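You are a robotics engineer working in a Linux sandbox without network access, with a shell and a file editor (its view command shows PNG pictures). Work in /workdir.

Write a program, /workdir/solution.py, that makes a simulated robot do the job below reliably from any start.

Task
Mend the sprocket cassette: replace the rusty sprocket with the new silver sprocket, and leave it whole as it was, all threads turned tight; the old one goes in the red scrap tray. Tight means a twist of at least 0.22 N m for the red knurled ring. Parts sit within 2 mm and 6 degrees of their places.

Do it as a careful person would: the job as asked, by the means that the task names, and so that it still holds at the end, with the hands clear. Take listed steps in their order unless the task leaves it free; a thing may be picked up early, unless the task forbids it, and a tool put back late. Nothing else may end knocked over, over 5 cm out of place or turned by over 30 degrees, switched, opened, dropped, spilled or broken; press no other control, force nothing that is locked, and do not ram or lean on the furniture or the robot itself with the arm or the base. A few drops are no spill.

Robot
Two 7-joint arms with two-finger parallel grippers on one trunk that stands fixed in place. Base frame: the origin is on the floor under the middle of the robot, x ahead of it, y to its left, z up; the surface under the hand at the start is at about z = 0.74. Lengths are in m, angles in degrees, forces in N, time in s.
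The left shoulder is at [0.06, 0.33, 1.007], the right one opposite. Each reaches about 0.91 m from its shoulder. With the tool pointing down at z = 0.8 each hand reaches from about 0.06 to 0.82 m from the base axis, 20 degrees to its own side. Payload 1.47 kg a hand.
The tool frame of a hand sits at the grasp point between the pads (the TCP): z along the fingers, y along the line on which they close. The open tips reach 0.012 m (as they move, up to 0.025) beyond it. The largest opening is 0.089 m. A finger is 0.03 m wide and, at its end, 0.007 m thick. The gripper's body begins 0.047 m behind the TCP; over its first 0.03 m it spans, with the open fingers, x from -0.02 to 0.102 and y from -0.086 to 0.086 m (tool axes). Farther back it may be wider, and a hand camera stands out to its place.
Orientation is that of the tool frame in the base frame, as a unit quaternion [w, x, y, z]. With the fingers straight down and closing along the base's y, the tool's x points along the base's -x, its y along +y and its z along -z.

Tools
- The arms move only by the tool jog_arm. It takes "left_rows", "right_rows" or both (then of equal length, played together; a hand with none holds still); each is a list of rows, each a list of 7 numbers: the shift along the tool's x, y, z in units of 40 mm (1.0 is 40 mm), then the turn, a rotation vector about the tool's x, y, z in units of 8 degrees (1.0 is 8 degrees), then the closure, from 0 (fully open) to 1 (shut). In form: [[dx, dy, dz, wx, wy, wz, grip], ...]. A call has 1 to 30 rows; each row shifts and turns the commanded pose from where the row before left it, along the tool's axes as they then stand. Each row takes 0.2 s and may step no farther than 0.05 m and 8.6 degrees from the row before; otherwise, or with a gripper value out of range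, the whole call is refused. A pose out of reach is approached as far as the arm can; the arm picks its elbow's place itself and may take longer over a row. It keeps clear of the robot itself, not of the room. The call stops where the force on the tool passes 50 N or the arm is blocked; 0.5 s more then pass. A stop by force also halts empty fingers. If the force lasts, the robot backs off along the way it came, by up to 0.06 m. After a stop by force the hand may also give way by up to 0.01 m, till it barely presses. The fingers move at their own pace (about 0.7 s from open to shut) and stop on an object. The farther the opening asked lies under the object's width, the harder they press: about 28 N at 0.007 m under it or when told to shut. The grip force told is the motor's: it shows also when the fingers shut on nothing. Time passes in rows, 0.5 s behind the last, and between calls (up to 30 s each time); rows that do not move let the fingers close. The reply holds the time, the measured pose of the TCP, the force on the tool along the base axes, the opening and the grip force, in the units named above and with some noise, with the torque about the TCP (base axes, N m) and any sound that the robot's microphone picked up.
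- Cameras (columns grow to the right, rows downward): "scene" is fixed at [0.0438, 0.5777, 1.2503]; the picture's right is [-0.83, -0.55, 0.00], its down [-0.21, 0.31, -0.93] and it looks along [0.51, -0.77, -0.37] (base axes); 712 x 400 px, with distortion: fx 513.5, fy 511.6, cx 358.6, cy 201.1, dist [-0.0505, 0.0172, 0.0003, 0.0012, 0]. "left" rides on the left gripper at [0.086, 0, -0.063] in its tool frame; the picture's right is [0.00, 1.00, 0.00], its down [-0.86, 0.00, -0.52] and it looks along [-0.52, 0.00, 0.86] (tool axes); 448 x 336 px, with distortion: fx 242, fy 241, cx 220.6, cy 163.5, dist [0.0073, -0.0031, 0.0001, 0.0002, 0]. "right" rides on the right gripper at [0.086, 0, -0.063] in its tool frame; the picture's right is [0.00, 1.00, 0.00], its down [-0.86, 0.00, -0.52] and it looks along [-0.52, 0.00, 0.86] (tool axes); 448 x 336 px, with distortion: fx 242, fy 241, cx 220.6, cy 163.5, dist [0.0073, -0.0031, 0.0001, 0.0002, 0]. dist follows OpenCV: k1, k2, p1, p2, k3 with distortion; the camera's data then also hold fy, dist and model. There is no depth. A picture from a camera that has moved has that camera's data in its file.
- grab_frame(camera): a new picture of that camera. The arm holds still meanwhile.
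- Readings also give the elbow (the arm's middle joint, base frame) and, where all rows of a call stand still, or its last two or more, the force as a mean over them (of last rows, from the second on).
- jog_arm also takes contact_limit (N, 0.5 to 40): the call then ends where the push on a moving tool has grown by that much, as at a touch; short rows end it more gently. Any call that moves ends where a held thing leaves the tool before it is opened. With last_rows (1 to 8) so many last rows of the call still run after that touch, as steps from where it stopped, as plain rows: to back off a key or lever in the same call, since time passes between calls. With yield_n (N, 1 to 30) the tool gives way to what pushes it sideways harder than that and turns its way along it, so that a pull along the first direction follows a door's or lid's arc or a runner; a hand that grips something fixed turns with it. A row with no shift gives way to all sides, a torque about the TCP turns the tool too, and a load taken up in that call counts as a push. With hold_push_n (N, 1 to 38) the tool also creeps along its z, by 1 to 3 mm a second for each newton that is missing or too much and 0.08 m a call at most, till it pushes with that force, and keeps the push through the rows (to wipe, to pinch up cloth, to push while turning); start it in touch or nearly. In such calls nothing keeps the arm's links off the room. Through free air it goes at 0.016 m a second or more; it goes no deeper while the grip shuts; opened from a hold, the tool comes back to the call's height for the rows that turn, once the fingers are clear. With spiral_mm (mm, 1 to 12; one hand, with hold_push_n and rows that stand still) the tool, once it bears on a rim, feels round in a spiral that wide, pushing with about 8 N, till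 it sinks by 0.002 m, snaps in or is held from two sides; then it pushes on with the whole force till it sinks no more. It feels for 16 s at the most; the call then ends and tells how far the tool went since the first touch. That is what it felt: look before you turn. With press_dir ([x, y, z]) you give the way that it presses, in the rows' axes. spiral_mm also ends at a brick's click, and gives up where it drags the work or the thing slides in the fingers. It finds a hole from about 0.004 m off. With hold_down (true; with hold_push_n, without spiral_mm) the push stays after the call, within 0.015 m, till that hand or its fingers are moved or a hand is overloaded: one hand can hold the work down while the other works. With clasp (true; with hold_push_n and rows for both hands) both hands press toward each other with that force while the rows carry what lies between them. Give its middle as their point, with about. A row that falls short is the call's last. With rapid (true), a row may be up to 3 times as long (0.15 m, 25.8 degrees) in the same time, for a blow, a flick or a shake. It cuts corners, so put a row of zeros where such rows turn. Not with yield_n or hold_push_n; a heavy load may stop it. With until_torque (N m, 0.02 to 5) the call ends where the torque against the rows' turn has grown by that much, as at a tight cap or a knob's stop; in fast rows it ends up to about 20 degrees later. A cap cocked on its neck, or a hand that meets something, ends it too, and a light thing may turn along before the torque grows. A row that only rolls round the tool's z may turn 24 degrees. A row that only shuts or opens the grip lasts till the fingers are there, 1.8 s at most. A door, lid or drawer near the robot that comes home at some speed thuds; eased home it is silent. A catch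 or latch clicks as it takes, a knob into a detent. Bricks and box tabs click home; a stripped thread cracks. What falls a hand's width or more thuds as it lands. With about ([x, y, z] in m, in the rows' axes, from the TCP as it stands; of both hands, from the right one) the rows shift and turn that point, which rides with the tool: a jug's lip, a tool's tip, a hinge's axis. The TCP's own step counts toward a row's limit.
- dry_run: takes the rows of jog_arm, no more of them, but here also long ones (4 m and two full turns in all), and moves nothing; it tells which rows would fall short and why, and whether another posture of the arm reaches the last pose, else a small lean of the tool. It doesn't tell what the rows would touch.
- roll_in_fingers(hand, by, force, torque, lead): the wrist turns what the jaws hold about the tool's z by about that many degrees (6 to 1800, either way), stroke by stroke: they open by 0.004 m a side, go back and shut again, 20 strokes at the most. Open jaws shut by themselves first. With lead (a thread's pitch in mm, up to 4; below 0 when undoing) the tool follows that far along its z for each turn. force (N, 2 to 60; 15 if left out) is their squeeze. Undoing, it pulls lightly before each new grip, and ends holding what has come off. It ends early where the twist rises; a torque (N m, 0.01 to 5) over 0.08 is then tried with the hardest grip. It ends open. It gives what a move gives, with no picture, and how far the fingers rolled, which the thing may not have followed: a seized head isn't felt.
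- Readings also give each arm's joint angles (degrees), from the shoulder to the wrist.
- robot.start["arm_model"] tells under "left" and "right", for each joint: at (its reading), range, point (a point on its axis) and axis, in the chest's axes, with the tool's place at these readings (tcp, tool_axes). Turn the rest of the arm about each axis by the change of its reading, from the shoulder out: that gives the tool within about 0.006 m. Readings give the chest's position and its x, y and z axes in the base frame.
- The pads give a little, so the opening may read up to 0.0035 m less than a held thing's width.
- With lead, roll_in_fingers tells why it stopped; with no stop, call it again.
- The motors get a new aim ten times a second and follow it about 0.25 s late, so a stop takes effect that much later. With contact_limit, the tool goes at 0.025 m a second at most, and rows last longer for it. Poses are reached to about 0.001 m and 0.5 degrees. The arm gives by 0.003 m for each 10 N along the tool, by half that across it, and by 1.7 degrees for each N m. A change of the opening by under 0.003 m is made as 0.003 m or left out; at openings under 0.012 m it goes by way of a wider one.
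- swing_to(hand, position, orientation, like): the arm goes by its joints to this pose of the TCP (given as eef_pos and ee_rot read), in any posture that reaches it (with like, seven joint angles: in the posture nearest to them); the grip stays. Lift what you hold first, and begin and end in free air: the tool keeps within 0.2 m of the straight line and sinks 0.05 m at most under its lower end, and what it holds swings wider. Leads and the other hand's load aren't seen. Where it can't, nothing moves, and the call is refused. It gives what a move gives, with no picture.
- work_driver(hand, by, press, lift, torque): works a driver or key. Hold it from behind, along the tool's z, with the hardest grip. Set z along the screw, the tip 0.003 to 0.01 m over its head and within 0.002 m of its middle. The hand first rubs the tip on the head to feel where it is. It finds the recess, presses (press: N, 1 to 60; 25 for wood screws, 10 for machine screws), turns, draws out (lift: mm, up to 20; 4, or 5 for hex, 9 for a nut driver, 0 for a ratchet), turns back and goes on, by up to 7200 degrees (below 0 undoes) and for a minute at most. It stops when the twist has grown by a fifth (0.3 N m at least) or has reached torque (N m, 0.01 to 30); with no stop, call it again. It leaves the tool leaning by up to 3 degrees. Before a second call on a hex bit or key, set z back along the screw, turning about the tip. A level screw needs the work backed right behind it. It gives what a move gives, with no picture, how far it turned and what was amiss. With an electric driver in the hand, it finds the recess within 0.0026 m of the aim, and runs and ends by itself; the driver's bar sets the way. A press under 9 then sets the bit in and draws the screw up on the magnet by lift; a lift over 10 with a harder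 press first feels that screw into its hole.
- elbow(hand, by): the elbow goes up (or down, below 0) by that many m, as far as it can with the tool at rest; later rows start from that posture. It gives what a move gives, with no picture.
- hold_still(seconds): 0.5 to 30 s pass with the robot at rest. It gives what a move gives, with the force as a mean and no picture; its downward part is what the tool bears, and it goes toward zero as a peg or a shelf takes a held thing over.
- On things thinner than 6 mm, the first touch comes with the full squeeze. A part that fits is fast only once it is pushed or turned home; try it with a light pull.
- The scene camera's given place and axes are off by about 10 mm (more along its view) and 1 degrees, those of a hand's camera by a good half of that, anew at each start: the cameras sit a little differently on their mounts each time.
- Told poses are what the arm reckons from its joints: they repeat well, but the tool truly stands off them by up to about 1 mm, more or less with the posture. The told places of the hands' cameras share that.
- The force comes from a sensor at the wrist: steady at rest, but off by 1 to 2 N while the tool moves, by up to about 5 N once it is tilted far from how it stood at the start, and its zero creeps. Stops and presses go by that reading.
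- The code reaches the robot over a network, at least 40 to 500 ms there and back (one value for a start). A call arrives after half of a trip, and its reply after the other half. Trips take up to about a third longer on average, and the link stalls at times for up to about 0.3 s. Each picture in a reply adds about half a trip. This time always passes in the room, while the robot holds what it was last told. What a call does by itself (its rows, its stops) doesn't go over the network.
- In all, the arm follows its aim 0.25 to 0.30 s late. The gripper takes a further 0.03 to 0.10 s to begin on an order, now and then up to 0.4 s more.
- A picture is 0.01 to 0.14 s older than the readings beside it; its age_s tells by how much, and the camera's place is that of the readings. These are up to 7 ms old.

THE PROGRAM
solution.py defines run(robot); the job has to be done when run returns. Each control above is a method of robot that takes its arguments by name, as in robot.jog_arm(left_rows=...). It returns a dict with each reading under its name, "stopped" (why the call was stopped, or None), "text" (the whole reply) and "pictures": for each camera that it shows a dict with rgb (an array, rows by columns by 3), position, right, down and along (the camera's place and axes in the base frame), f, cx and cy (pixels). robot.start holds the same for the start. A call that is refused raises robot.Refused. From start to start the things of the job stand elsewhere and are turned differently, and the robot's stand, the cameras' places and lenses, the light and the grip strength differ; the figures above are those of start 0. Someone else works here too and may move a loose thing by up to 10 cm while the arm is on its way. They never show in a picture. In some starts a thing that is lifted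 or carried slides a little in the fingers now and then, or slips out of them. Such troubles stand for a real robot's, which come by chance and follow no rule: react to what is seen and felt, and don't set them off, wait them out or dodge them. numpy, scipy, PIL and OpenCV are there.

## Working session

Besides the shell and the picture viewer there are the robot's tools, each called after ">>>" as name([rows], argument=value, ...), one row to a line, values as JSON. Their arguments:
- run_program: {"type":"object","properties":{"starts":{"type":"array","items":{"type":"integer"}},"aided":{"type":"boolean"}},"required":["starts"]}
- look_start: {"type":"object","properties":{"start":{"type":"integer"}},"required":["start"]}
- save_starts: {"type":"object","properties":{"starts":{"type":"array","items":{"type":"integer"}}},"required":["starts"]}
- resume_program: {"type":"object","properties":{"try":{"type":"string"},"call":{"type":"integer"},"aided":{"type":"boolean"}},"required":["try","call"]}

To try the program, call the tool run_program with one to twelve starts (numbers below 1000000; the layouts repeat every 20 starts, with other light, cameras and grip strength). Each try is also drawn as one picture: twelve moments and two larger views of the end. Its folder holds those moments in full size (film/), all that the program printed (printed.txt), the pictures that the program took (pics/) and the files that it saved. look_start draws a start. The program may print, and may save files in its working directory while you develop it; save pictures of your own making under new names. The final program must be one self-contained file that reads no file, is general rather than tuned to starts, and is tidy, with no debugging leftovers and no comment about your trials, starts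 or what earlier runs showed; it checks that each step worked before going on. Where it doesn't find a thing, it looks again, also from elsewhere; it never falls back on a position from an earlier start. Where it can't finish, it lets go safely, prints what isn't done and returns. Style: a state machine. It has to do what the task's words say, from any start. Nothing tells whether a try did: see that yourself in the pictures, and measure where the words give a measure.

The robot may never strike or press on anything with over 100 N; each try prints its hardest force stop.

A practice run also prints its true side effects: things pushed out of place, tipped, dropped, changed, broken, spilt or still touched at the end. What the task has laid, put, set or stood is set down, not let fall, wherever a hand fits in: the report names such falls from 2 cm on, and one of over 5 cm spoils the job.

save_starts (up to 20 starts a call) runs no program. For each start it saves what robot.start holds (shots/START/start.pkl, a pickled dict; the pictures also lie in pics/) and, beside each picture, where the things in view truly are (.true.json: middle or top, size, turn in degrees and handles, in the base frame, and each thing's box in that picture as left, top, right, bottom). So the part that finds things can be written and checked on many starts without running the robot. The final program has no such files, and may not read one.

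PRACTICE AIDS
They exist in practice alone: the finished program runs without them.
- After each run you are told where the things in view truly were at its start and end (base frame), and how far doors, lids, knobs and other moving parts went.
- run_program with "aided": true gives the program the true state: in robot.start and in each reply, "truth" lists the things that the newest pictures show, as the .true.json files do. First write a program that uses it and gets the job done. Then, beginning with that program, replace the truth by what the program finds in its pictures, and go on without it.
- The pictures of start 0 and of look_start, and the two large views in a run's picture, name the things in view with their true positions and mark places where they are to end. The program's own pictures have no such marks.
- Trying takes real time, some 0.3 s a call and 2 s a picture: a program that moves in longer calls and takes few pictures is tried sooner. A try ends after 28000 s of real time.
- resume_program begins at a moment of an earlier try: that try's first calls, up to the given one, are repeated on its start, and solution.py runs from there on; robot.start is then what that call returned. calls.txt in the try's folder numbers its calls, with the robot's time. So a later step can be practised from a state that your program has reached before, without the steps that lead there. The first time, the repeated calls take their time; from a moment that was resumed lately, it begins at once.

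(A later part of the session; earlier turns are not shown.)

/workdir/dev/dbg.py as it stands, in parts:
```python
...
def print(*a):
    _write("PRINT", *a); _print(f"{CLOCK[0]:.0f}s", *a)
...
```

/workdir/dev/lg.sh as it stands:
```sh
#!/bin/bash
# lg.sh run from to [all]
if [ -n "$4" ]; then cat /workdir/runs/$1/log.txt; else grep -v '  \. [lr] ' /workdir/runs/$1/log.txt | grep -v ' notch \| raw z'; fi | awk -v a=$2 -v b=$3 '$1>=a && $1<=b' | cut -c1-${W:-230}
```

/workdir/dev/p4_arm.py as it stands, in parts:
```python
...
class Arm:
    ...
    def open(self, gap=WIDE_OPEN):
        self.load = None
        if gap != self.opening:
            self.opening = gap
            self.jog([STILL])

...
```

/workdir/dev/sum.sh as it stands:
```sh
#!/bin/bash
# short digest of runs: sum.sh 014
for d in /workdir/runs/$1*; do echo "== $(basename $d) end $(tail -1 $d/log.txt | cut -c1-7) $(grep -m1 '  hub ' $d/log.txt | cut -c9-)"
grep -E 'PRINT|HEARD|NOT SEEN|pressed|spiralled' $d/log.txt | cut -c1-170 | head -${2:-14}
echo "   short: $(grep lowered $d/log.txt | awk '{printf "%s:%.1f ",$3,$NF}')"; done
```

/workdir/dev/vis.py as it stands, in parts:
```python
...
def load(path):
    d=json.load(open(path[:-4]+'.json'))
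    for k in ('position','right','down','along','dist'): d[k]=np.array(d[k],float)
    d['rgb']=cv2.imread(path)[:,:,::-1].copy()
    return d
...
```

```bash
cd /workdir; cat runs/015_start2/log.txt | cut -c1-330 | head -40; grep -E '  \. [lr] ' runs/014_start4/log.txt | awk '$1>140 && $1<175' | cut -c1-260; cat runs/014_start2/calls.txt | head -5; python3 - <<'E'
import pickle
d=pickle.load(open('/workdir/shots/0/start.pkl','rb'))
print(d.keys())
for s in ('left','right'):
    print(s); 
    m=d['arm_model'][s]
    print(m)
E
```

```text
   2.4       . r #1 9 [299.50 -400.10 1119.90] -40.13 off [-0.5 -0.1 -0.1] J [31 -50 -25 126 -19 101 -129] F [0.4 0. 0.4] T [0. 0.06 -0.01] gap 88.70 0.  
   3.5 start [341 193 1114] 0 bearing -26 J [49 -33 -16 121 -8 91 -144] elbow [-5 428 1280] 
   8.8       . l #3 23 [580.40 80.20 949.40] 180.11 off [0.4 0.2 -0.6] J [36 22 -12 92 5 67 23] F [-0.1 0.1 -0.2] T [-0.02 -0.02 0.] gap 88.70 0.1  
   9.8 go [580 80 949] 180 bearing -26 J [36 22 -12 92 5 67 23] elbow [193 248 1260] 
  12.9       . l #5 12 [580.40 80.20 949.40] 90.00 off [0.4 0.2 -0.6] J [27 21 -2 92 0 67 -64] F [-0.3 0. 0.2] T [0. -0.04 0.] gap 88.70 0.1  
  13.9 go [580 80 949] 90 bearing -26 J [27 21 -2 92 0 67 -64] elbow [200 260 1261] 
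  16.4       . l #7 9 [435.50 236.20 948.80] 41.11 off [0.5 0.2 -1.20] J [19 -15 -5 135 -1 59 -124] F [0.1 -0.1 0.1] T [0.01 0.01 0.] gap 88.70 0.  
  17.5 go [436 236 949] 41 bearing -14 J [19 -15 -5 135 -1 59 -124] elbow [39 342 1304] 
  19.5       . l #9 7 [435.30 235.90 799.20] 41.22 off [0.3 -0.1 -0.8] J [19 3 -5 146 1 32 -125] F [-0.1 0. 0.2] T [-0.01 0. 0.] gap 88.70 0.1  
  20.6 go [435 236 799] 41 bearing -14 J [19 2 -5 146 1 32 -125] elbow [123 313 1297] 
  22.6       . l #11 7 [435.30 236.10 949.70] 41.22 off [0.3 0.1 -0.3] J [19 -15 -5 135 -1 59 -124] F [0. 0.2 -0.1] T [-0.03 0. 0.] gap 88.70 0.1  
  23.7 go [435 236 950] 41 bearing -14 J [19 -15 -5 135 -1 59 -124] elbow [38 342 1304] 
  26.2       . l #13 9 [580.20 79.70 949.60] 30.13 off [0.2 -0.3 -0.4] J [24 21 2 92 0 66 -124] F [-0.2 0.2 0.] T [-0.03 -0.03 0.01] gap 88.70 0.1  
  27.2 go [580 80 950] 30 bearing -26 J [24 21 2 92 0 66 -124] elbow [201 265 1261] 
  28.2 elbow up [580 80 949] 30 bearing -26 J [24 21 2 92 0 66 -124] elbow [201 265 1261] 
  30.6       . l #16 9 [360.60 174.20 950.40] 40.86 off [0.6 1.20 0.4] J [27 -24 0 143 0 61 -112] F [-0.2 0.1 0.] T [-0.02 -0.03 0.] gap 88.70 0.  
  31.7 go [361 174 950] 41 bearing -27 J [27 -24 0 143 0 61 -112] elbow [-5 363 1296] 
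  33.7       . l #18 7 [359.90 174.10 801.10] 40.86 off [-0.1 1.10 1.10] J [27 -6 0 155 0 31 -112] F [-0.1 0.1 0.1] T [-0.01 -0.01 0.] gap 88.70 0.  
  34.8 go [360 174 801] 41 bearing -27 J [27 -6 0 155 0 31 -112] elbow [80 320 1304] 
  36.9       . l #20 7 [360.70 173.90 951.10] 40.71 off [0.7 0.9 1.10] J [28 -24 0 143 0 61 -112] F [-0.5 -0.1 0.2] T [0.01 -0.07 -0.01] gap 88.70 0.1  
  37.9 go [361 174 951] 41 bearing -27 J [28 -24 0 143 0 61 -112] elbow [-5 364 1295] 
  38.9 elbow up [361 174 951] 41 bearing -27 J [28 -24 0 143 0 61 -112] elbow [-5 364 1295] 
  41.5       . l #23 9 [579.80 80.70 950.10] 60.16 off [-0.2 0.7 0.1] J [26 21 0 92 0 67 -94] F [-0.2 0.1 0.2] T [-0.02 -0.03 0.01] gap 88.70 0.1  
  42.5 go [580 81 950] 60 bearing -26 J [26 21 0 92 0 67 -94] elbow [201 263 1261] 
  49.2       . l #25 30 [580.00 80.70 950.40] 300.25 off [0. 0.7 0.4] J [52 24 -32 91 14 68 137] F [-0.1 -0.1 0.1] T [0.02 -0.01 0.] gap 88.70 0.1  
  50.0       . l #26 1 [579.90 80.50 950.30] 300.10 off [-0.1 0.5 0.3] J [52 24 -32 92 14 68 137] F [-0.2 -0.2 0.1] T [0.03 -0.02 0.] gap 88.70 0.  
  51.1 go [580 80 950] 300 bearing -26 J [52 24 -32 92 14 68 137] elbow [182 220 1255] 
  53.8       . l #28 9 [359.20 172.70 950.10] 340.30 off [-0.8 -0.3 0.1] J [-3 -28 28 144 14 63 176] F [0.1 -0.1 -0.1] T [0.01 0.02 0.] gap 88.70 0.1  
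  54.8 go [359 173 950] 340 bearing -28 J [-3 -28 28 143 14 63 176] elbow [-37 300 1287] 
  56.9       . l #30 7 [359.70 172.50 800.20] 340.30 off [-0.3 -0.5 0.2] J [-29 -11 59 155 17 32 176] F [-0.1 -0.3 -0.1] T [0.03 -0.01 0.] gap 88.70 0.1  
  58.0 go [360 172 800] 340 bearing -28 J [-29 -10 59 155 17 32 176] elbow [58 277 1300] 
  58.9 elbow up [360 172 800] 340 bearing -28 J [-29 -10 59 155 17 32 176] elbow [58 277 1300] 
  59.9       . l #33 2 [360.20 173.90 800.50] 339.83 off [0.2 0.9 0.5] J [-29 -10 59 155 17 32 175] F [0. 0.2 0.1] T [-0.04 0.02 0.] gap 88.70 0.  
  61.0 go [360 174 800] 340 bearing -27 J [-29 -10 59 155 17 32 175] elbow [58 278 1300] 
  63.7       . l #35 10 [359.50 173.70 1050.30] 299.74 off [-0.5 0.7 0.3] J [-12 -33 30 129 16 81 131] F [-0.2 0.1 -0.1] T [-0.02 -0.02 -0.01] gap 88.70 0.2  
  64.8 go [360 174 1050] 300 bearing -28 J [-12 -33 30 129 16 81 131] elbow [-54 278 1277] 
  66.2  -0.1]
right_torque: [-0.01, 0.04, -0.01]
right_finger_gap: 0.0887
right_finger_force: 0.0
 142.2       . l #79 11 [480.70 80.40 915.20] 306.00 off [0.2 -0.4 0.2] roll 113 F [-2.20 1.70 0.] T [-0.01 0.07 0.] gap 39.10 27.70  
 144.2       . l #80 6 [481.30 81.00 927.50] 305.74 off [0.8 0.2 0.5] roll 113 F [0.1 0. -0.5] T [0.01 0. -0.01] gap 39.10 28.30  
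 145.4       . l #81 2 [481.00 80.60 947.10] 305.74 off [0.5 -0.2 0.8] roll 114 F [0.2 0.1 -0.4] T [-0.02 0.02 0.01] gap 39.10 27.80  
 148.2       . l #83 7 [361.00 172.80 942.00] 338.10 off [0.5 -0. 0.7] roll 133 F [0.4 -0.5 -0.4] T [0.09 0.04 0.01] gap 39.10 27.70  
 149.8       . l #84 4 [360.30 172.70 867.00] 338.10 off [-0.2 -0.1 1.30] roll 132 F [0.3 0.2 -0.3] T [-0.02 0.04 0.02] gap 39.10 27.80  
 151.8       . l #86 6 [361.10 173.20 812.10] 338.10 off [0.6 0.4 28.80] roll 131 F [0.3 -0.2 0.] T [0.04 0.04 0.01] gap 39.10 28.50  left hand out of reach, approached as far as the arm can: row 4 (row 4: the arm would meet the robot's body; short by 0.011 m 
 155.2       . l #87 13 [360.60 173.00 799.00] 338.10 off [-0.5 -0.3 12.90] roll 131 F [0. -0.1 -0.3] T [0.01 0. 0.01] gap 39.10 27.80  
 156.7       . l #88 3 [361.00 173.20 867.60] 338.10 off [0.4 0.2 0.6] roll 131 F [0.4 -0.2 -0.6] T [0.03 0.05 0.] gap 39.10 28.20  
 158.1       . l #89 3 [360.30 173.40 942.00] 338.10 off [-0.3 0.4 0.7] roll 131 F [0.4 -0.4 -0.6] T [0.07 0.05 0.] gap 39.10 27.80  
 159.5       . l #90 3 [360.90 172.70 941.60] 350.48 off [0.4 -0.1 0.3] roll 143 F [0.1 0. -0.3] T [0.01 0.01 0.] gap 39.10 28.20  
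 161.1       . l #91 4 [360.40 172.60 865.80] 350.36 off [-0.1 -0.2 0.1] roll 143 F [0.1 -0.2 -0.3] T [0.04 0.02 0.] gap 39.10 28.30  
 163.1       . l #93 6 [360.60 173.20 809.90] 350.36 off [0.1 0.4 25.40] roll 143 F [0.3 -0.1 0.] T [0.02 0.04 0.01] gap 39.10 27.20  left hand out of reach, approached as far as the arm can: row 4 (row 4: the arm would meet the robot's body; short by 0.009 m 
 166.6       . l #94 13 [360.80 173.10 809.10] 350.36 off [0.3 -0.2 25.20] roll 143 F [0. -0.2 -0.1] T [0.03 -0.02 0.] gap 39.10 28.50  
 168.0       . l #95 3 [360.40 172.90 866.10] 350.36 off [-0.4 -0.2 0.3] roll 143 F [0.1 0.1 -0.3] T [-0.02 0.01 0.] gap 39.10 28.10  
 170.1       . l #97 6 [360.60 173.30 816.20] 350.36 off [-0.2 0.2 32.00] roll 143 F [0.2 -0.3 -0.2] T [0.05 0.01 0.02] gap 39.10 27.60  left hand out of reach, approached as far as the arm can: row 4 (row 4: the arm would meet the robot's body; short by 0.016
 173.5       . l #98 13 [360.70 173.30 815.30] 350.36 off [-0. -0. 25.10] roll 143 F [0.2 -0.1 -0.1] T [0.03 0.02 0.01] gap 39.10 28.10  
 174.9       . l #99 3 [360.50 173.40 866.50] 350.36 off [-0.2 0.1 0.4] roll 143 F [0.2 -0.3 -0.3] T [0.06 0.02 -0.01] gap 39.10 28.30  
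1 3.2 s jog_arm
2 5.3 s jog_arm
3 5.4 s grab_frame
4 6.8 s jog_arm
5 6.9 s grab_frame
dict_keys(['stopped', 'text', 'time_s', 'left_eef_pos', 'left_ee_rot', 'left_ft_force', 'left_torque', 'left_finger_gap', 'left_finger_force', 'left_joint angles', 'left_elbow', 'right_eef_pos', 'right_ee_rot', 'right_ft_force', 'right_torque', 'right_finger_gap', 'right_finger_force', 'right_joint angles', 'right_elbow', 'chest position', 'chest axes', 'pictures', 'arm_model'])
left
{'at': [40.86, -20.25, -6.18, 112.31, -2.1, 87.79, -144.78], 'range': [[-175.0, 175.0], [-116.0, 118.0], [-175.0, 175.0], [-3.0, 181.0], [-175.0, 175.0], [-95.0, 178.0], [-175.0, 175.0]], 'point': [[0.06, 0.33, 0.0], [0.06, 0.33, 0.0], [-0.0167, 0.3964, 0.2749], [0.024, 0.3686, 0.293], [0.3079, 0.1723, 0.3574], [0.3079, 0.1723, 0.3574], [0.3701, 0.1284, 0.2605]], 'axis': [[0.0, 0.0, -1.0], [0.6542, 0.7563, 0.0], [0.2618, -0.2265, -0.9382], [0.574, 0.818, -0.0372], [-0.8172, 0.5752, 0.0377], [0.5756, 0.8178, -0.0006], [-0.0003, 0.001, 1.0]], 'slides': [False, False, False, False, False, False, False], 'tcp': [0.3702, 0.1283, 0.1107], 'tool_axes': [[-1.0, -0.0015, -0.0003], [-0.0015, 1.0, -0.001], [0.0003, -0.001, -1.0]]}
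right
{'at': [64.49, -38.73, -24.38, 115.7, -15.18, 100.08, -137.71], 'range': [[-175.0, 175.0], [-116.0, 118.0], [-175.0, 175.0], [-3.0, 181.0], [-175.0, 175.0], [-95.0, 178.0], [-175.0, 175.0]], 'point': [[0.06, -0.33, 0.0], [0.06, -0.33, 0.0], [-0.0189, -0.4954, 0.2286], [0.0167, -0.4711, 0.2585], [0.2701, -0.268, 0.3921], [0.2701, -0.268, 0.3921], [0.3263, -0.2168, 0.2951]], 'axis': [[0.0, 0.0, 1.0], [-0.9025, 0.4306, 0.0], [-0.2694, -0.5646, 0.7801], [-0.6834, 0.6829, 0.2582], [0.7282, 0.6626, 0.1751], [-0.673, 0.7396, 0.0005], [-0.0003, 0.0005, -1.0]], 'slides': [False, False, False, False, False, False, False], 'tcp': [0.3262, -0.2168, 0.1453], 'tool_axes': [[-1.0, -0.0001, 0.0003], [-0.0001, 1.0, 0.0005], [-0.0003, 0.0005, -1.0]]}
```

```bash
cd /workdir; cat runs/015_start2/log.txt | cut -c1-330 | tail -n +41 | head -60; grep -E '  \. [lr] ' runs/014_start2/log.txt | awk '$1>160 && $1<254' | cut -c1-330 | awk 'NR%3==0'
```

```text
right_joint angles: [30.9, -50.5, -24.6, 126.3, -19.4, 100.9, -129.2]
right_elbow: [-0.0969, -0.4489, 1.2302]
chest position: [-0.0, 0.0, 1.0069]
chest axes: [[1.0, 0.0, 0.0], [0.0, 1.0, 0.0], [0.0, 0.0, 1.0]]
  66.2 swing [360 174 1050] 300 bearing -28 J [19 -28 7 129 3 78 144] elbow [-27 354 1291] 
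  68.8       . l #38 10 [358.70 173.20 800.80] 299.90 off [-1.30 0.2 0.8] J [16 -6 12 156 2 30 146] F [-0.2 0. 0.] T [-0.01 -0.02 0.] gap 88.70 0.  
  69.9 go [359 173 801] 300 bearing -28 J [16 -6 12 156 2 30 146] elbow [76 314 1304] 
  72.0       . l #40 7 [359.70 172.80 950.30] 299.90 off [-0.3 -0.2 0.3] J [18 -25 8 144 4 61 144] F [0. 0.1 -0.2] T [-0.01 0.02 0.] gap 88.70 0.  
  73.0 go [360 173 950] 300 bearing -28 J [18 -25 8 144 4 61 144] elbow [-15 347 1295] 
  76.6       . l #42 14 [579.70 80.20 949.70] 200.15 off [-0.3 0.2 -0.3] J [19 22 8 92 -3 67 48] F [-0.6 0.5 -0.3] T [-0.07 -0.07 0.] gap 88.70 0.1  
  77.7 go [580 80 950] 200 bearing -26 J [19 22 8 92 -3 67 48] elbow [205 272 1260] 
  80.1       . l #44 9 [359.30 172.90 950.40] 200.17 off [-0.7 -0.1 0.4] J [21 -25 6 144 3 61 45] F [-0.1 0.1 0.1] T [-0.01 -0.01 0.] gap 88.70 0.  
  81.2 go [359 173 950] 200 bearing -28 J [21 -25 6 144 3 61 45] elbow [-13 351 1295] 
  83.2       . l #46 7 [359.10 173.00 800.30] 200.17 off [-0.9 0. 0.3] J [20 -6 8 156 2 30 47] F [-0.2 0.2 -0.1] T [-0.03 -0.02 0.01] gap 88.70 0.1  
  84.3 go [359 173 800] 200 bearing -28 J [20 -6 8 156 2 30 47] elbow [78 316 1304] 
  86.3       . l #48 7 [359.60 172.50 950.80] 200.17 off [-0.4 -0.5 0.8] J [20 -25 7 144 4 61 45] F [-0.2 0.3 0.1] T [-0.05 -0.02 0.] gap 88.70 0.  
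  87.4 go [360 172 951] 200 bearing -28 J [20 -25 7 144 4 61 45] elbow [-14 349 1295] 
  89.9       . l #50 9 [579.50 80.10 949.60] 200.15 off [-0.5 0.1 -0.4] J [19 22 8 92 -3 67 48] F [-0.3 0.2 0.1] T [-0.04 -0.04 0.] gap 88.70 0.1  
  90.9 go [580 80 950] 200 bearing -26 J [19 22 8 92 -3 67 48] elbow [205 272 1260] 
 164.7       . l #91 7 [444.60 16.60 822.60] 29.18 off [-0.2 -0.2 -0.3] roll -131 F [-0.1 0.1 0.1] T [-0.03 0. -0.01] gap 47.90 0.1  
 170.8       . l #95 1 [580.30 79.90 940.70] 60.00 off [0.3 0.2 -0.4] roll -113 F [-0.2 0. 0.] T [0. -0.03 -0.01] gap 42.00 0.1  
 174.9       . l #98 2 [580.60 79.50 913.00] 60.00 off [-0.1 0. 0.2] roll -114 F [0.1 -0.3 0.3] T [0.04 0.03 -0.01] gap 42.00 0.2  
 178.5       . l #101 1 [579.80 79.80 906.00] 60.00 off [-0.2 0.1 0.5] roll -115 F [0.7 -0.6 0.4] T [-0.04 -0.01 -0.01] gap 52.00 27.80  
 187.8       . l #105 30 [452.40 139.40 941.40] 299.74 off [-0.1 -0.3 0.3] roll 101 F [0.1 0.1 0.1] T [0. 0.02 -0.01] gap 52.00 27.50  
 192.4       . l #109 6 [444.00 144.40 781.60] 315.69 off [-0. 0.7 -0.6] roll 111 F [0.2 -0.1 0.4] T [0. 0.03 0.] gap 52.00 28.10  
 198.6       . l #112 7 [444.30 144.20 815.50] 315.69 off [-0.1 -0.1 -0.] roll 112 F [0. 0.1 0.] T [-0.02 0.01 -0.01] gap 60.90 0.1  
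 207.9       . l #116 1 [580.30 79.60 941.10] 90.00 off [0.3 -0.1 -0.] roll -85 F [-0.2 0.1 0.] T [-0.02 -0.02 -0.01] gap 42.00 0.1  
 212.0       . l #119 2 [580.00 79.90 908.00] 90.00 off [-0.9 0.5 0.1] roll -86 F [0.1 0.1 0.3] T [-0.01 0.01 -0.01] gap 42.00 0.1  
 215.9       . l #122 1 [579.60 80.00 899.90] 90.00 off [-0.4 0.3 0.1] roll -86 F [1.40 -1.10 0.1] T [-0.04 -0.04 -0.01] gap 54.70 27.50  
 221.7       . l #126 9 [435.00 236.20 940.80] 40.86 off [-1.00 0.5 -0.3] roll -102 F [0.2 0. 0.] T [0. 0.04 0.] gap 54.70 28.10  
 228.0       . l #130 13 [435.40 235.80 763.00] 40.96 off [-0.6 0.1 7.10] roll -97 F [0. 0.2 0.6] T [-0.03 0.02 0.] gap 54.70 28.20 STOP 
 232.9       . l #134 5 [434.40 236.60 941.20] 40.86 off [-0.7 0.6 0.1] roll -103 F [-0.3 0. 0.1] T [0.01 -0.03 -0.01] gap 65.30 0.1  
 239.3       . l #137 3 [579.70 80.00 906.60] 30.27 off [-0.3 0.3 -0.2] roll -103 F [0. 0.1 0.3] T [-0.02 0.01 -0.01] gap 42.00 0.1  
 243.3       . l #140 1 [579.70 79.90 903.00] 30.38 off [-0.1 0. 0.2] roll -102 F [-0.3 0. 0.4] T [0. -0.03 -0.01] gap 71.20 0.  
 248.4       . l #143 9 [580.00 80.20 912.30] 30.27 off [-0. 0.5 0.3] roll -103 F [0.2 0. 0.1] T [-0.01 0.05 -0.02] gap 58.80 27.80  
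 252.3       . l #147 4 [569.70 -47.40 940.90] 55.95 off [5.30 74.30 -0.2] roll -58 F [0.1 -0.1 0.] T [0.03 0.03 -0.01] gap 58.80 28.50  left hand out of reach, approached as far as the arm can: row 1 (row 1: joint 1 at its end (1 is at the shoulder); short by 0.025 m and 5.0 degrees)
```

```bash
cd /workdir; dev/sum.sh 014 8; grep -n "slipped" runs/014_start*/log.txt | head
```

```text
== 014_start0 end  639.2    hub [530.63 -69.65] top 894.95 phase 0.175
 639.2 PRINT The cassette is mended and the rusty sprocket lies in the scrap tray.
   short: silver:0.4 gold:0.2 black:-0.2 red:0.1 
== 014_start1 end  466.0    hub [679.50 79.70] top 894.14 phase -0.2471
 427.3 HEARD heard: thud | stopped in row 6 (left hand): the held thing left the tool; the commanded pose is now the measured one
 427.3 PRINT the red ring slipped out of the fingers
 454.9 HEARD heard: thud | stopped in row 4 (left hand): the held thing left the tool; the commanded pose is now the measured one
 454.9 PRINT the red ring slipped out of the fingers
 456.3 HEARD heard: thud
 461.0 PRINT the red ring lies out of reach
 461.0 PRINT the red ring lies out of reach
 461.0 PRINT the red ring lies out of reach
   short: silver:0.4 gold:0.4 black:0.3 
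== 014_start10 end  218.4  
  23.9 PRINT the pictures of the red ring do not agree
  45.7 PRINT the pictures of the red ring do not agree
  67.4 PRINT the pictures of the red ring do not agree
  91.4 PRINT the pictures of the red ring do not agree
 113.2 PRINT the pictures of the red ring do not agree
 135.6 PRINT the pictures of the red ring do not agree
 170.9 PRINT the pictures of the red ring do not agree
 206.0 PRINT the pictures of the red ring do not agree
   short: 
== 014_start16 end 1729.7    hub [679.98 79.65] top 895.14 phase -0.2083
 343.9    pressed 6.84
 362.8    spiralled 0.6409 [-0.2382 -0.5526 -18.36]
 401.7    pressed 4.19
 410.2    spiralled 0.5805 [0.6085 -0.8867 -13.42]
 853.5 PRINT the ring is not tight yet
1079.8 PRINT the ring is not tight yet
1327.3 PRINT the ring is not tight yet
1589.6 PRINT the ring is not tight yet
   short: silver:9.7 gold:6.7 black:-0.1 red:0.2 
== 014_start2 end  275.4    hub [580.02 79.75] top 895.15 phase 0.0763
 251.5 PRINT the left arm did not get where it was sent
 252.3 PRINT the left arm did not get where it was sent
 253.2 PRINT the left arm did not get where it was sent
 254.0 PRINT the left arm did not get where it was sent
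 254.9 PRINT the left arm did not get where it was sent
 255.7 PRINT the left arm did not get where it was sent
 256.6 PRINT the left arm did not get where it was sent
 257.4 PRINT the left arm did not get where it was sent
   short: 
== 014_start3 end  821.1    hub [480.02 -19.75] top 894.94 phase 0.1312
 331.0    pressed 11.04
 351.0    spiralled -0.1688 [1.04 0.4215 -19.17]
 395.4    pressed 1.85
 405.3    spiralled -0.8476 [-0.1896 0.2447 -14.85]
 821.1 PRINT The cassette is mended and the rusty sprocket lies in the scrap tray.
   short: silver:12.8 gold:8.2 black:-0.3 red:-0.1 
== 014_start4 end  235.3    hub [480.51 80.82] top 895.33 phase 0.6611
 156.7 PRINT the red ring does not come down where it should
 168.0 PRINT the red ring does not come down where it should
 174.9 PRINT the red ring does not come down where it should
 181.8 PRINT the red ring does not come down where it should
 188.7 PRINT the red ring does not come down where it should
 195.6 PRINT the red ring does not come down where it should
 202.6 PRINT the red ring does not come down where it should
 209.5 PRINT the red ring does not come down where it should
   short: 
== 014_start5 end  602.9    hub [529.68 -70.15] top 895.13 phase -0.0881
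 233.6 PRINT the rusty sprocket sticks on the hub
 248.1 PRINT the rusty sprocket sticks on the hub
 602.9 PRINT The cassette is mended and the rusty sprocket lies in the scrap tray.
   short: silver:0.3 gold:0.0 black:-0.1 red:0.1 
== 014_start6 end  657.0    hub [529.87 -70.61] top 894.75 phase 0.0357
 195.0 HEARD heard: thud | stopped in row 8 (right hand): the held thing left the tool; the commanded pose is now the measured one
 195.0 PRINT the gold sprocket slipped out of the fingers
 292.1    pressed 4.58
 310.2    spiralled -0.1261 [0.6002 -0.4596 -19.12]
 347.4    pressed 0.7331
 383.1    pressed -0.2836
 657.0 PRINT The cassette is mended and the rusty sprocket lies in the scrap tray.
   short: silver:8.6 gold:2.5 black:1.7 red:-0.3 
== 014_start7 end  843.7    hub [581.25 -20.78] top 895.04 phase -0.2581
 278.7    pressed 7.28
 297.1    spiralled -0.7253 [-0.0294 -0.3276 -19.73]
 737.7 PRINT the ring is not tight yet
 843.7 PRINT The cassette is mended and the rusty sprocket lies in the scrap tray.
   short: silver:10.9 gold:0.1 black:-0.2 red:-0.0 
== 014_start8 end  646.8    hub [630.04 79.87] top 894.74 phase 0.233
 282.1    pressed 6.79
 300.8    spiralled 0.591 [0.5421 -0.2626 -18.41]
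 382.2    pressed 3.15
 390.2    spiralled 2.72 [-8.61 1.10 -6.25]
 413.4 PRINT the red ring is not where it was seen
 431.8 PRINT the fingers do not get round the red ring
 456.6    pressed 2.90
 467.0    spiralled -2.60 [-0.9098 -0.4867 -6.60]
   short: silver:10.9 gold:0.2 black:3.5 red:2.9 
== 014_start9 end  633.4    hub [579.54 80.11] top 894.53 phase -0.1624
 305.2    pressed 9.41
 310.6    spiralled -0.0868 [1.42 -0.5434 -19.09]
 350.7    pressed 2.31
 356.2    spiralled -0.295 [0.5752 -0.0715 -14.30]
 633.4 PRINT The cassette is mended and the rusty sprocket lies in the scrap tray.
   short: silver:11.9 gold:4.4 black:0.0 red:-0.1 
runs/014_start1/log.txt:350: 427.3 PRINT the red ring slipped out of the fingers
runs/014_start1/log.txt:380: 454.9 PRINT the red ring slipped out of the fingers
runs/014_start6/log.txt:161: 195.0 PRINT the gold sprocket slipped out of the fingers
```

```bash
cd /workdir; W=250 dev/lg.sh 014_start1 405 462 all; echo; W=250 dev/lg.sh 014_start6 186 235 all
```

```text
 406.3       . l #238 10 [535.70 123.80 939.40] 23.65 off [-0.3 0.4 -0.7] roll -139 F [0.1 0.5 0.9] T [-0.08 0.02 -0.01] gap 88.90 0.1  
 408.1       . l #239 5 [535.10 124.20 821.80] 23.65 off [-0.9 0.8 -0.1] roll -145 F [0.1 0.2 1.10] T [-0.05 0. 0.] gap 88.90 0.  
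 408.1       PIC 240 black sprocket [0.68, 0.08, 0.884] y-90.0 t0
 408.1    seen red ring [535.80 123.14 751.91] 0.0334 0.989 0.9638
 410.2       . l #241 1 [535.10 124.10 822.10] 23.65 off [-0.9 0.7 0.2] roll -145 F [0.1 0.2 1.10] T [-0.04 -0.01 0.02] gap 25.90 0.1  
 411.6       . l #242 3 [535.20 123.50 782.40] 23.77 off [-0.6 0.4 -0.4] roll -147 F [0. 0.1 0.8] T [-0.02 0.01 0.] gap 25.90 0.2  
 413.5       . l #243 7 [535.40 123.10 777.20] 23.65 off [-0.4 -0. 7.40] roll -147 F [0.2 0.6 1.60] T [-0.05 0.01 0.01] gap 25.90 0.5 STOP 
 413.5    touch red ring found-expected 0.4357
 414.8       . l #244 2 [534.90 123.30 779.40] 23.65 off [-0.5 0.2 0.2] roll -146 F [0.2 0.2 0.9] T [-0.04 0.03 -0.01] gap 25.90 0.1  
 416.2       . l #245 1 [535.00 123.60 779.40] 23.65 off [-0.4 0.5 0.2] roll -146 F [0.3 0.2 0.9] T [-0.04 0.03 0.] gap 51.80 0.  
 418.2       . l #246 6 [534.80 123.20 767.90] 23.77 off [-0.7 0.2 -0.4] roll -147 F [0.2 0.1 1.00] T [-0.02 0.02 -0.01] gap 51.80 0.  
 419.4       . l #247 1 [534.80 123.20 768.00] 23.77 off [-0.7 0.2 -0.3] roll -147 F [0.4 0.3 1.30] T [-0.02 0.05 0.] gap 38.90 27.60  
 421.5       . l #248 6 [535.00 123.20 780.10] 23.65 off [-0.5 0.2 -0.2] roll -146 F [0. 0.1 0.5] T [-0.02 0. -0.01] gap 38.90 27.80  
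 422.8       . l #249 2 [534.70 123.60 812.40] 23.65 off [-0.8 0.6 0.1] roll -144 F [0.2 0.3 0.6] T [-0.05 0.02 -0.01] gap 38.90 27.80  
 422.8       PIC 250 red knurled ring [0.536, 0.124, 0.79] y126.0 t0
 422.8    raw z 0.0284
 422.8    in hand red ring offset [0.2932 -0.3854 15.65] moved [-0.852 -0.2966 0.0057] -2.49 tilt [-0.6283 -0.1476] q 1.00 at [0.5346 0.1231 0.7967]
 422.8 STATE fit red ring #250
 425.1       . l #251 5 [535.40 123.10 940.80] 23.77 off [-0.1 0.1 0.7] roll -138 F [0.2 0.2 0.7] T [-0.03 0.01 0.] gap 38.90 27.70  
 427.3       . l #252 7 [656.30 87.00 943.00] 32.41 off [-23.20 7.30 -0.1] roll -135 F [-0.1 0.2 1.20] T [-0.04 -0.02 -0.01] gap 28.10 0.1 STOP heard: thud | stopped in row 6 (left hand): the held thing left the tool; the commanded pose is now the me
 427.3 HEARD heard: thud | stopped in row 6 (left hand): the held thing left the tool; the commanded pose is now the measured one
 427.3 PRINT the red ring slipped out of the fingers
 427.3 STATE note_loss red ring #252
 428.7       . l #253 1 [656.30 87.00 942.90] 32.41 off [0. 0. -0.1] roll -135 F [-0.1 0.4 0.8] T [-0.07 -0.02 0.] gap 88.90 0.  
 428.7       PIC 254 red knurled ring [0.578, 0.101, 0.746] y114.0 t0
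 428.7 STATE fetch red ring #255
 430.8       . l #256 2 [680.00 79.50 949.50] 32.41 off [0.5 -0.2 -0.6] roll -134 F [0. 0.2 0.8] T [-0.03 -0.01 -0.01] gap 88.90 0.  
 430.8       PIC 257 
 430.8    on hub None
 433.3       . l #258 6 [579.50 86.40 1019.50] 28.24 off [-0. -0.6 -0.] roll -133 F [-0.1 0.1 1.00] T [-0.02 0. 0.01] gap 88.90 0.1  
 433.3       PIC 259 
 436.5       . l #260 8 [579.80 102.90 821.80] 17.95 off [0.2 0.2 0.1] roll -150 F [0.2 0.2 1.10] T [-0.04 0.02 0.01] gap 88.90 0.  
 436.5       PIC 261 
 436.5    seen red ring [577.89 100.79 751.72] -1.22 0.6563 0.9833
 438.4       . l #262 1 [579.80 102.70 821.60] 17.95 off [0.2 0. -0.1] roll -150 F [0.1 0.1 1.00] T [-0.03 0.01 0.] gap 25.90 0.  
 439.9       . l #263 3 [577.80 101.30 782.30] 17.95 off [-0.1 0.5 -0.3] roll -150 F [0. 0.2 1.10] T [-0.02 -0.01 0.] gap 25.90 0.1  
 441.8       . l #264 7 [578.30 101.20 777.00] 17.95 off [0.4 0.4 7.40] roll -150 F [0.1 0.2 1.40] T [-0.05 0.02 0.] gap 25.90 0.2 STOP 
 441.8    touch red ring found-expected 0.4252
 443.1       . l #265 2 [578.10 101.30 779.10] 17.95 off [-0.2 0.1 0.1] roll -150 F [0.1 0.2 1.00] T [-0.03 0.01 0.] gap 25.90 0.  
 444.5       . l #266 1 [578.10 101.30 779.20] 17.95 off [-0.2 0.1 0.2] roll -150 F [0.1 0.1 1.10] T [-0.02 0.01 0.] gap 50.80 0.  
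 446.5       . l #267 6 [577.40 100.90 768.20] 17.95 off [-0.2 0.2 0.1] roll -151 F [0.2 0. 1.10] T [-0.01 0.03 0.] gap 50.80 0.  
 447.8       . l #268 1 [577.30 100.90 768.20] 17.95 off [-0.3 0.2 0.1] roll -151 F [0.2 0.2 1.30] T [-0.04 0.04 0.] gap 39.60 28.20  
 449.8       . l #269 6 [577.30 101.20 780.10] 17.95 off [-0.3 0.5 0.] roll -150 F [-0.1 0.2 0.6] T [-0.05 -0.01 -0.01] gap 39.60 27.80  
 451.1       . l #270 2 [577.00 100.80 812.40] 17.95 off [-0.6 0.1 0.3] roll -149 F [0.1 0. 0.9] T [-0.01 0.01 -0.01] gap 39.60 28.10  
 451.1       PIC 271 red knurled ring [0.578, 0.101, 0.791] y114.0 t0
 451.1    raw z 0.0243
 451.1    in hand red ring offset [-0.6576 -0.3029 16.06] moved [0.5428 0.1029 0.0049] 0.1402 tilt [-0.0996 -0.6433] q 1.00 at [0.5778 0.1007 0.7963]
 451.1 STATE fit red ring #271
 453.4       . l #272 5 [576.80 101.30 940.50] 17.95 off [-0.8 0.6 0.4] roll -145 F [0.1 0.1 0.9] T [-0.02 0.01 -0.01] gap 39.60 27.90  
 454.9       . l #273 5 [660.40 82.80 943.60] 30.60 off [-19.10 3.10 0.5] roll -136 F [0.2 -0.1 1.20] T [-0.01 0.01 0.01] gap 26.60 0.1 STOP heard: thud | stopped in row 4 (left hand): the held thing left the tool; the commanded pose is now the measu
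 454.9 HEARD heard: thud | stopped in row 4 (left hand): the held thing left the tool; the commanded pose is now the measured one
 454.9 PRINT the red ring slipped out of the fingers
 454.9 STATE note_loss red ring #273
 456.3       . l #274 1 [660.20 82.80 943.20] 30.60 off [-0.2 0. -0.4] roll -135 F [0. 0.2 1.00] T [-0.04 -0.01 0.] gap 88.60 0.  heard: thud
 456.3 HEARD heard: thud
 456.3       PIC 275 red knurled ring [0.172, 0.001, 0.052] y-42.0 t180
 456.3 STATE fetch red ring #276
 458.5       . l #277 2 [679.50 79.80 949.90] 31.32 off [-0. 0.1 -0.2] roll -134 F [0.1 0.2 1.10] T [-0.04 0.01 0.] gap 88.60 0.1  
 458.5       PIC 278 
 458.5    on hub None
 461.0       . l #279 6 [579.20 82.60 1019.00] 26.82 off [-0.3 -0.2 -0.5] roll -133 F [0.2 0.3 1.00] T [-0.06 0.03 0.] gap 88.60 0.1  
 461.0       PIC 280 
 461.0 PRINT the red ring lies out of reach
 461.0 STATE fetch red ring #280
 461.0 PRINT the red ring lies out of reach
 461.0 STATE fetch red ring #280
 461.0 PRINT the red ring lies out of reach
 461.0 STATE fetch red ring #280
 461.0 PRINT the red ring lies out of reach
 461.0 STATE fetch red ring #280
 461.0 PRINT the red ring lies out of reach
 461.0 STATE fetch red ring #280
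 461.0 PRINT the red ring lies out of reach
 461.0 STATE give_up red ring #280

 186.4       . r #119 1 [530.50 -71.00 907.70] -29.91 off [-0.2 -0.2 0.1] roll 84 F [-0.1 -0.2 -0.2] T [0.03 -0.01 0.01] gap 67.50 0.  
 188.1       . r #120 5 [529.50 -70.80 899.60] -29.91 off [-0.4 -0.2 0.1] roll 84 F [-0.1 -0.1 0.] T [0.01 -0.02 0.01] gap 67.50 0.1  
 189.3       . r #121 1 [529.70 -70.40 899.90] -29.91 off [-0.2 0.2 0.4] roll 84 F [1.00 1.50 0.3] T [0.06 -0.03 0.01] gap 54.90 27.40  
 191.4       . r #122 7 [529.70 -70.40 913.10] -29.91 off [-0.2 0.2 0.6] roll 84 F [-0.1 -0.1 -0.4] T [0.01 -0.01 0.01] gap 54.90 27.70  
 192.4       . r #123 2 [529.60 -70.70 941.20] -30.27 off [-0.3 -0.1 0.5] roll 85 F [-0.1 0. -0.5] T [-0.01 -0.01 0.01] gap 54.90 27.70  
 192.4       PIC 124 gold sprocket [0.53, -0.07, 0.92] y-90.0 t0
 192.4    raw z -0.2893
 192.4    notch gold sprocket 0.2988 -0.0546 yaw -90.50 expected 29.67
 192.4    in hand gold sprocket offset [0.5211 -0.2646 18.07] moved [-0.6185 0.3174 -0.0579] -120.17 tilt [0.1234 0.6414] q 0.8236 at [0.529 -0.0706 0.9231]
 192.4    hub yaw 270.04
 192.4 STATE lay_down gold sprocket #124
 195.0       . r #125 8 [401.30 -226.10 939.80] -0.6875 off [-0.6 0.5 -0.9] roll 114 F [0.1 0. -0.5] T [-0.01 0.01 0.] gap 43.50 0.1 STOP heard: thud | stopped in row 8 (right hand): the held thing left the tool; the commanded pose is now the measure
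 195.0 HEARD heard: thud | stopped in row 8 (right hand): the held thing left the tool; the commanded pose is now the measured one
 195.0 PRINT the gold sprocket slipped out of the fingers
 195.0 STATE note_loss gold sprocket #125
 196.2       . r #126 1 [401.30 -225.60 940.00] -0.573 off [0. 0.5 0.2] roll 114 F [0. 0. 0.] T [0.01 0. 0.01] gap 88.80 0.1  
 196.2       PIC 127 gold sprocket [0.411, -0.2, 0.742] y-73.0 t0
 196.2 STATE fetch gold sprocket #128
 198.9       . r #129 8 [529.50 -70.00 950.80] -0.1146 off [-0.4 0.6 0.1] roll 114 F [-0.3 0. -0.1] T [-0.01 -0.04 0.01] gap 88.80 0.  
 198.9       PIC 130 
 198.9    on hub None
 202.2       . r #131 10 [340.70 -225.80 1020.70] -0.2292 off [-0.6 -0.2 0.6] roll 110 F [0.1 0.2 -0.3] T [-0.03 0.01 0.01] gap 88.80 0.  
 202.2       PIC 132 
 204.9       . r #133 5 [411.30 -201.00 940.40] 0.9167 off [-0.4 0.5 -0.3] roll 113 F [0. 0. -0.3] T [-0.01 0. 0.] gap 88.80 0.1  
 206.8       . r #134 6 [411.50 -201.40 814.60] 0.9167 off [-0.2 0.1 0.3] roll 110 F [0. 0.3 -0.3] T [-0.04 -0.01 0.01] gap 88.80 0.1  
 206.8       PIC 135 
 206.8    notch gold sprocket 0.2873 -0.1844 yaw -72.98 expected None
 206.8    seen gold sprocket [410.67 -200.94 744.90] -72.98 0.1304 0.9498
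 208.2       . r #136 1 [411.20 -201.30 814.30] 0.9167 off [-0.5 0.2 -0.] roll 110 F [0. 0.1 -0.1] T [-0.02 0. 0.] gap 42.00 0.1  
 209.5       . r #137 3 [410.30 -200.70 774.20] 7.22 off [-0.4 0.2 -0.4] roll 115 F [0.1 0. 0.1] T [-0.01 0.02 0.01] gap 42.00 0.  
 211.3       . r #138 7 [410.50 -200.50 768.80] 7.22 off [-0.2 0.4 7.20] roll 114 F [-0.2 0. 0.2] T [0. 0.01 0.01] gap 42.00 0.1 STOP 
 211.3    touch gold sprocket found-expected 0.2277
 212.3       . r #139 2 [410.50 -200.70 770.90] 7.22 off [0. -0.2 0.1] roll 114 F [0. -0.3 -0.3] T [0.04 -0.01 0.01] gap 42.00 0.  
 213.4       . r #140 1 [410.40 -200.70 770.90] 7.22 off [-0.1 -0.2 0.1] roll 114 F [-0.3 -0.3 -0.2] T [0.04 -0.04 0.01] gap 68.10 0.1  
 215.1       . r #141 5 [410.60 -201.60 762.80] 7.22 off [0.1 -0.7 0.1] roll 114 F [0.1 0. -0.2] T [-0.01 0.03 0.01] gap 68.10 0.1  
 216.1       . r #142 1 [410.50 -201.60 762.90] 7.22 off [-0. -0.7 0.2] roll 114 F [0.1 0. 0.3] T [-0.01 0.03 0.01] gap 54.90 27.80  
 218.0       . r #143 6 [410.30 -201.00 774.60] 7.22 off [-0.2 -0.1 -0.1] roll 114 F [0.1 -0.1 -0.6] T [0.01 0.02 0.] gap 54.90 27.90  
 219.0       . r #144 2 [410.10 -201.20 805.30] 7.22 off [-0.4 -0.3 0.2] roll 115 F [-0.2 -0.2 -0.5] T [0.01 -0.02 0.01] gap 54.90 28.00  
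 219.0       PIC 145 gold sprocket [0.411, -0.201, 0.785] y-73.0 t0
 219.0    raw z -0.4569
 219.0    notch gold sprocket 0.2422 -0.0891 yaw -72.88 expected -72.98
 219.0    in hand gold sprocket offset [-0.7016 -0.3962 17.87] moved [0.8214 -0.8823 -0.0914] 0.0993 tilt [-0.3846 0.3055] q 0.8471 at [0.411 -0.2015 0.7874]
 219.0 STATE lay_down gold sprocket #145
 220.9       . r #146 5 [409.40 -201.20 941.10] 7.22 off [-1.10 -0.3 0.4] roll 119 F [0.1 -0.2 -0.3] T [0.03 0.01 0.] gap 54.90 28.00  
 221.9       . r #147 2 [400.80 -227.00 940.70] -0.6875 off [-1.10 -0.4 -0.] roll 114 F [0. -0.2 -0.4] T [0.03 0.01 0.] gap 54.90 27.90  
 223.4       . r #148 4 [400.90 -227.10 864.80] -0.573 off [-1.00 -0.5 -0.3] roll 112 F [0. -0.1 -0.4] T [0.02 0.01 0.01] gap 54.90 27.70  
 223.4       PIC 149 gold sprocket [0.402, -0.227, 0.845] y-81.0 t0
 223.4    spot [0.4019 -0.2266] seen 0.8085 not bare 0.
 225.4       . r #150 6 [401.40 -226.80 780.90] -0.573 off [-0.5 -0.2 -0.5] roll 110 F [0. 0. -0.5] T [0. -0.01 0.] gap 54.90 27.60  
 228.3       . r #151 13 [401.50 -226.90 762.80] -0.573 off [-0.4 -0.3 7.40] roll 109 F [0. -0.1 -0.1] T [0.02 0. 0.01] gap 54.90 28.20 STOP 
 228.3    put gold sprocket over floor -0.2172 [0. -0.1 -0.1]
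 229.4       . r #152 1 [401.50 -226.90 762.80] -0.573 off [0. 0. 0.] roll 109 F [-0.2 -0.2 -0.2] T [0.02 -0.02 0.01] gap 65.10 0.1  
 231.4       . r #153 7 [402.30 -227.40 814.80] -0.573 off [-0. -0.1 -0.3] roll 111 F [0. 0. -0.4] T [0. 0.01 0.01] gap 65.10 0.1  
 231.4       PIC 154 gold sprocket [0.402, -0.227, 0.742] y-81.0 t0
 231.4    lies [[402.18 -227.28 745.08] -80.74 0.2797 0.9056] expected [402.31 -227.27 745.15] -80.68
 231.4 STATE pull rusty sprocket #154
 233.3       . r #155 5 [402.70 -227.60 940.60] -0.573 off [0.4 -0.3 -0.1] roll 114 F [-0.1 -0.2 -0.3] T [0.03 -0.01 0.] gap 65.10 0.  
```

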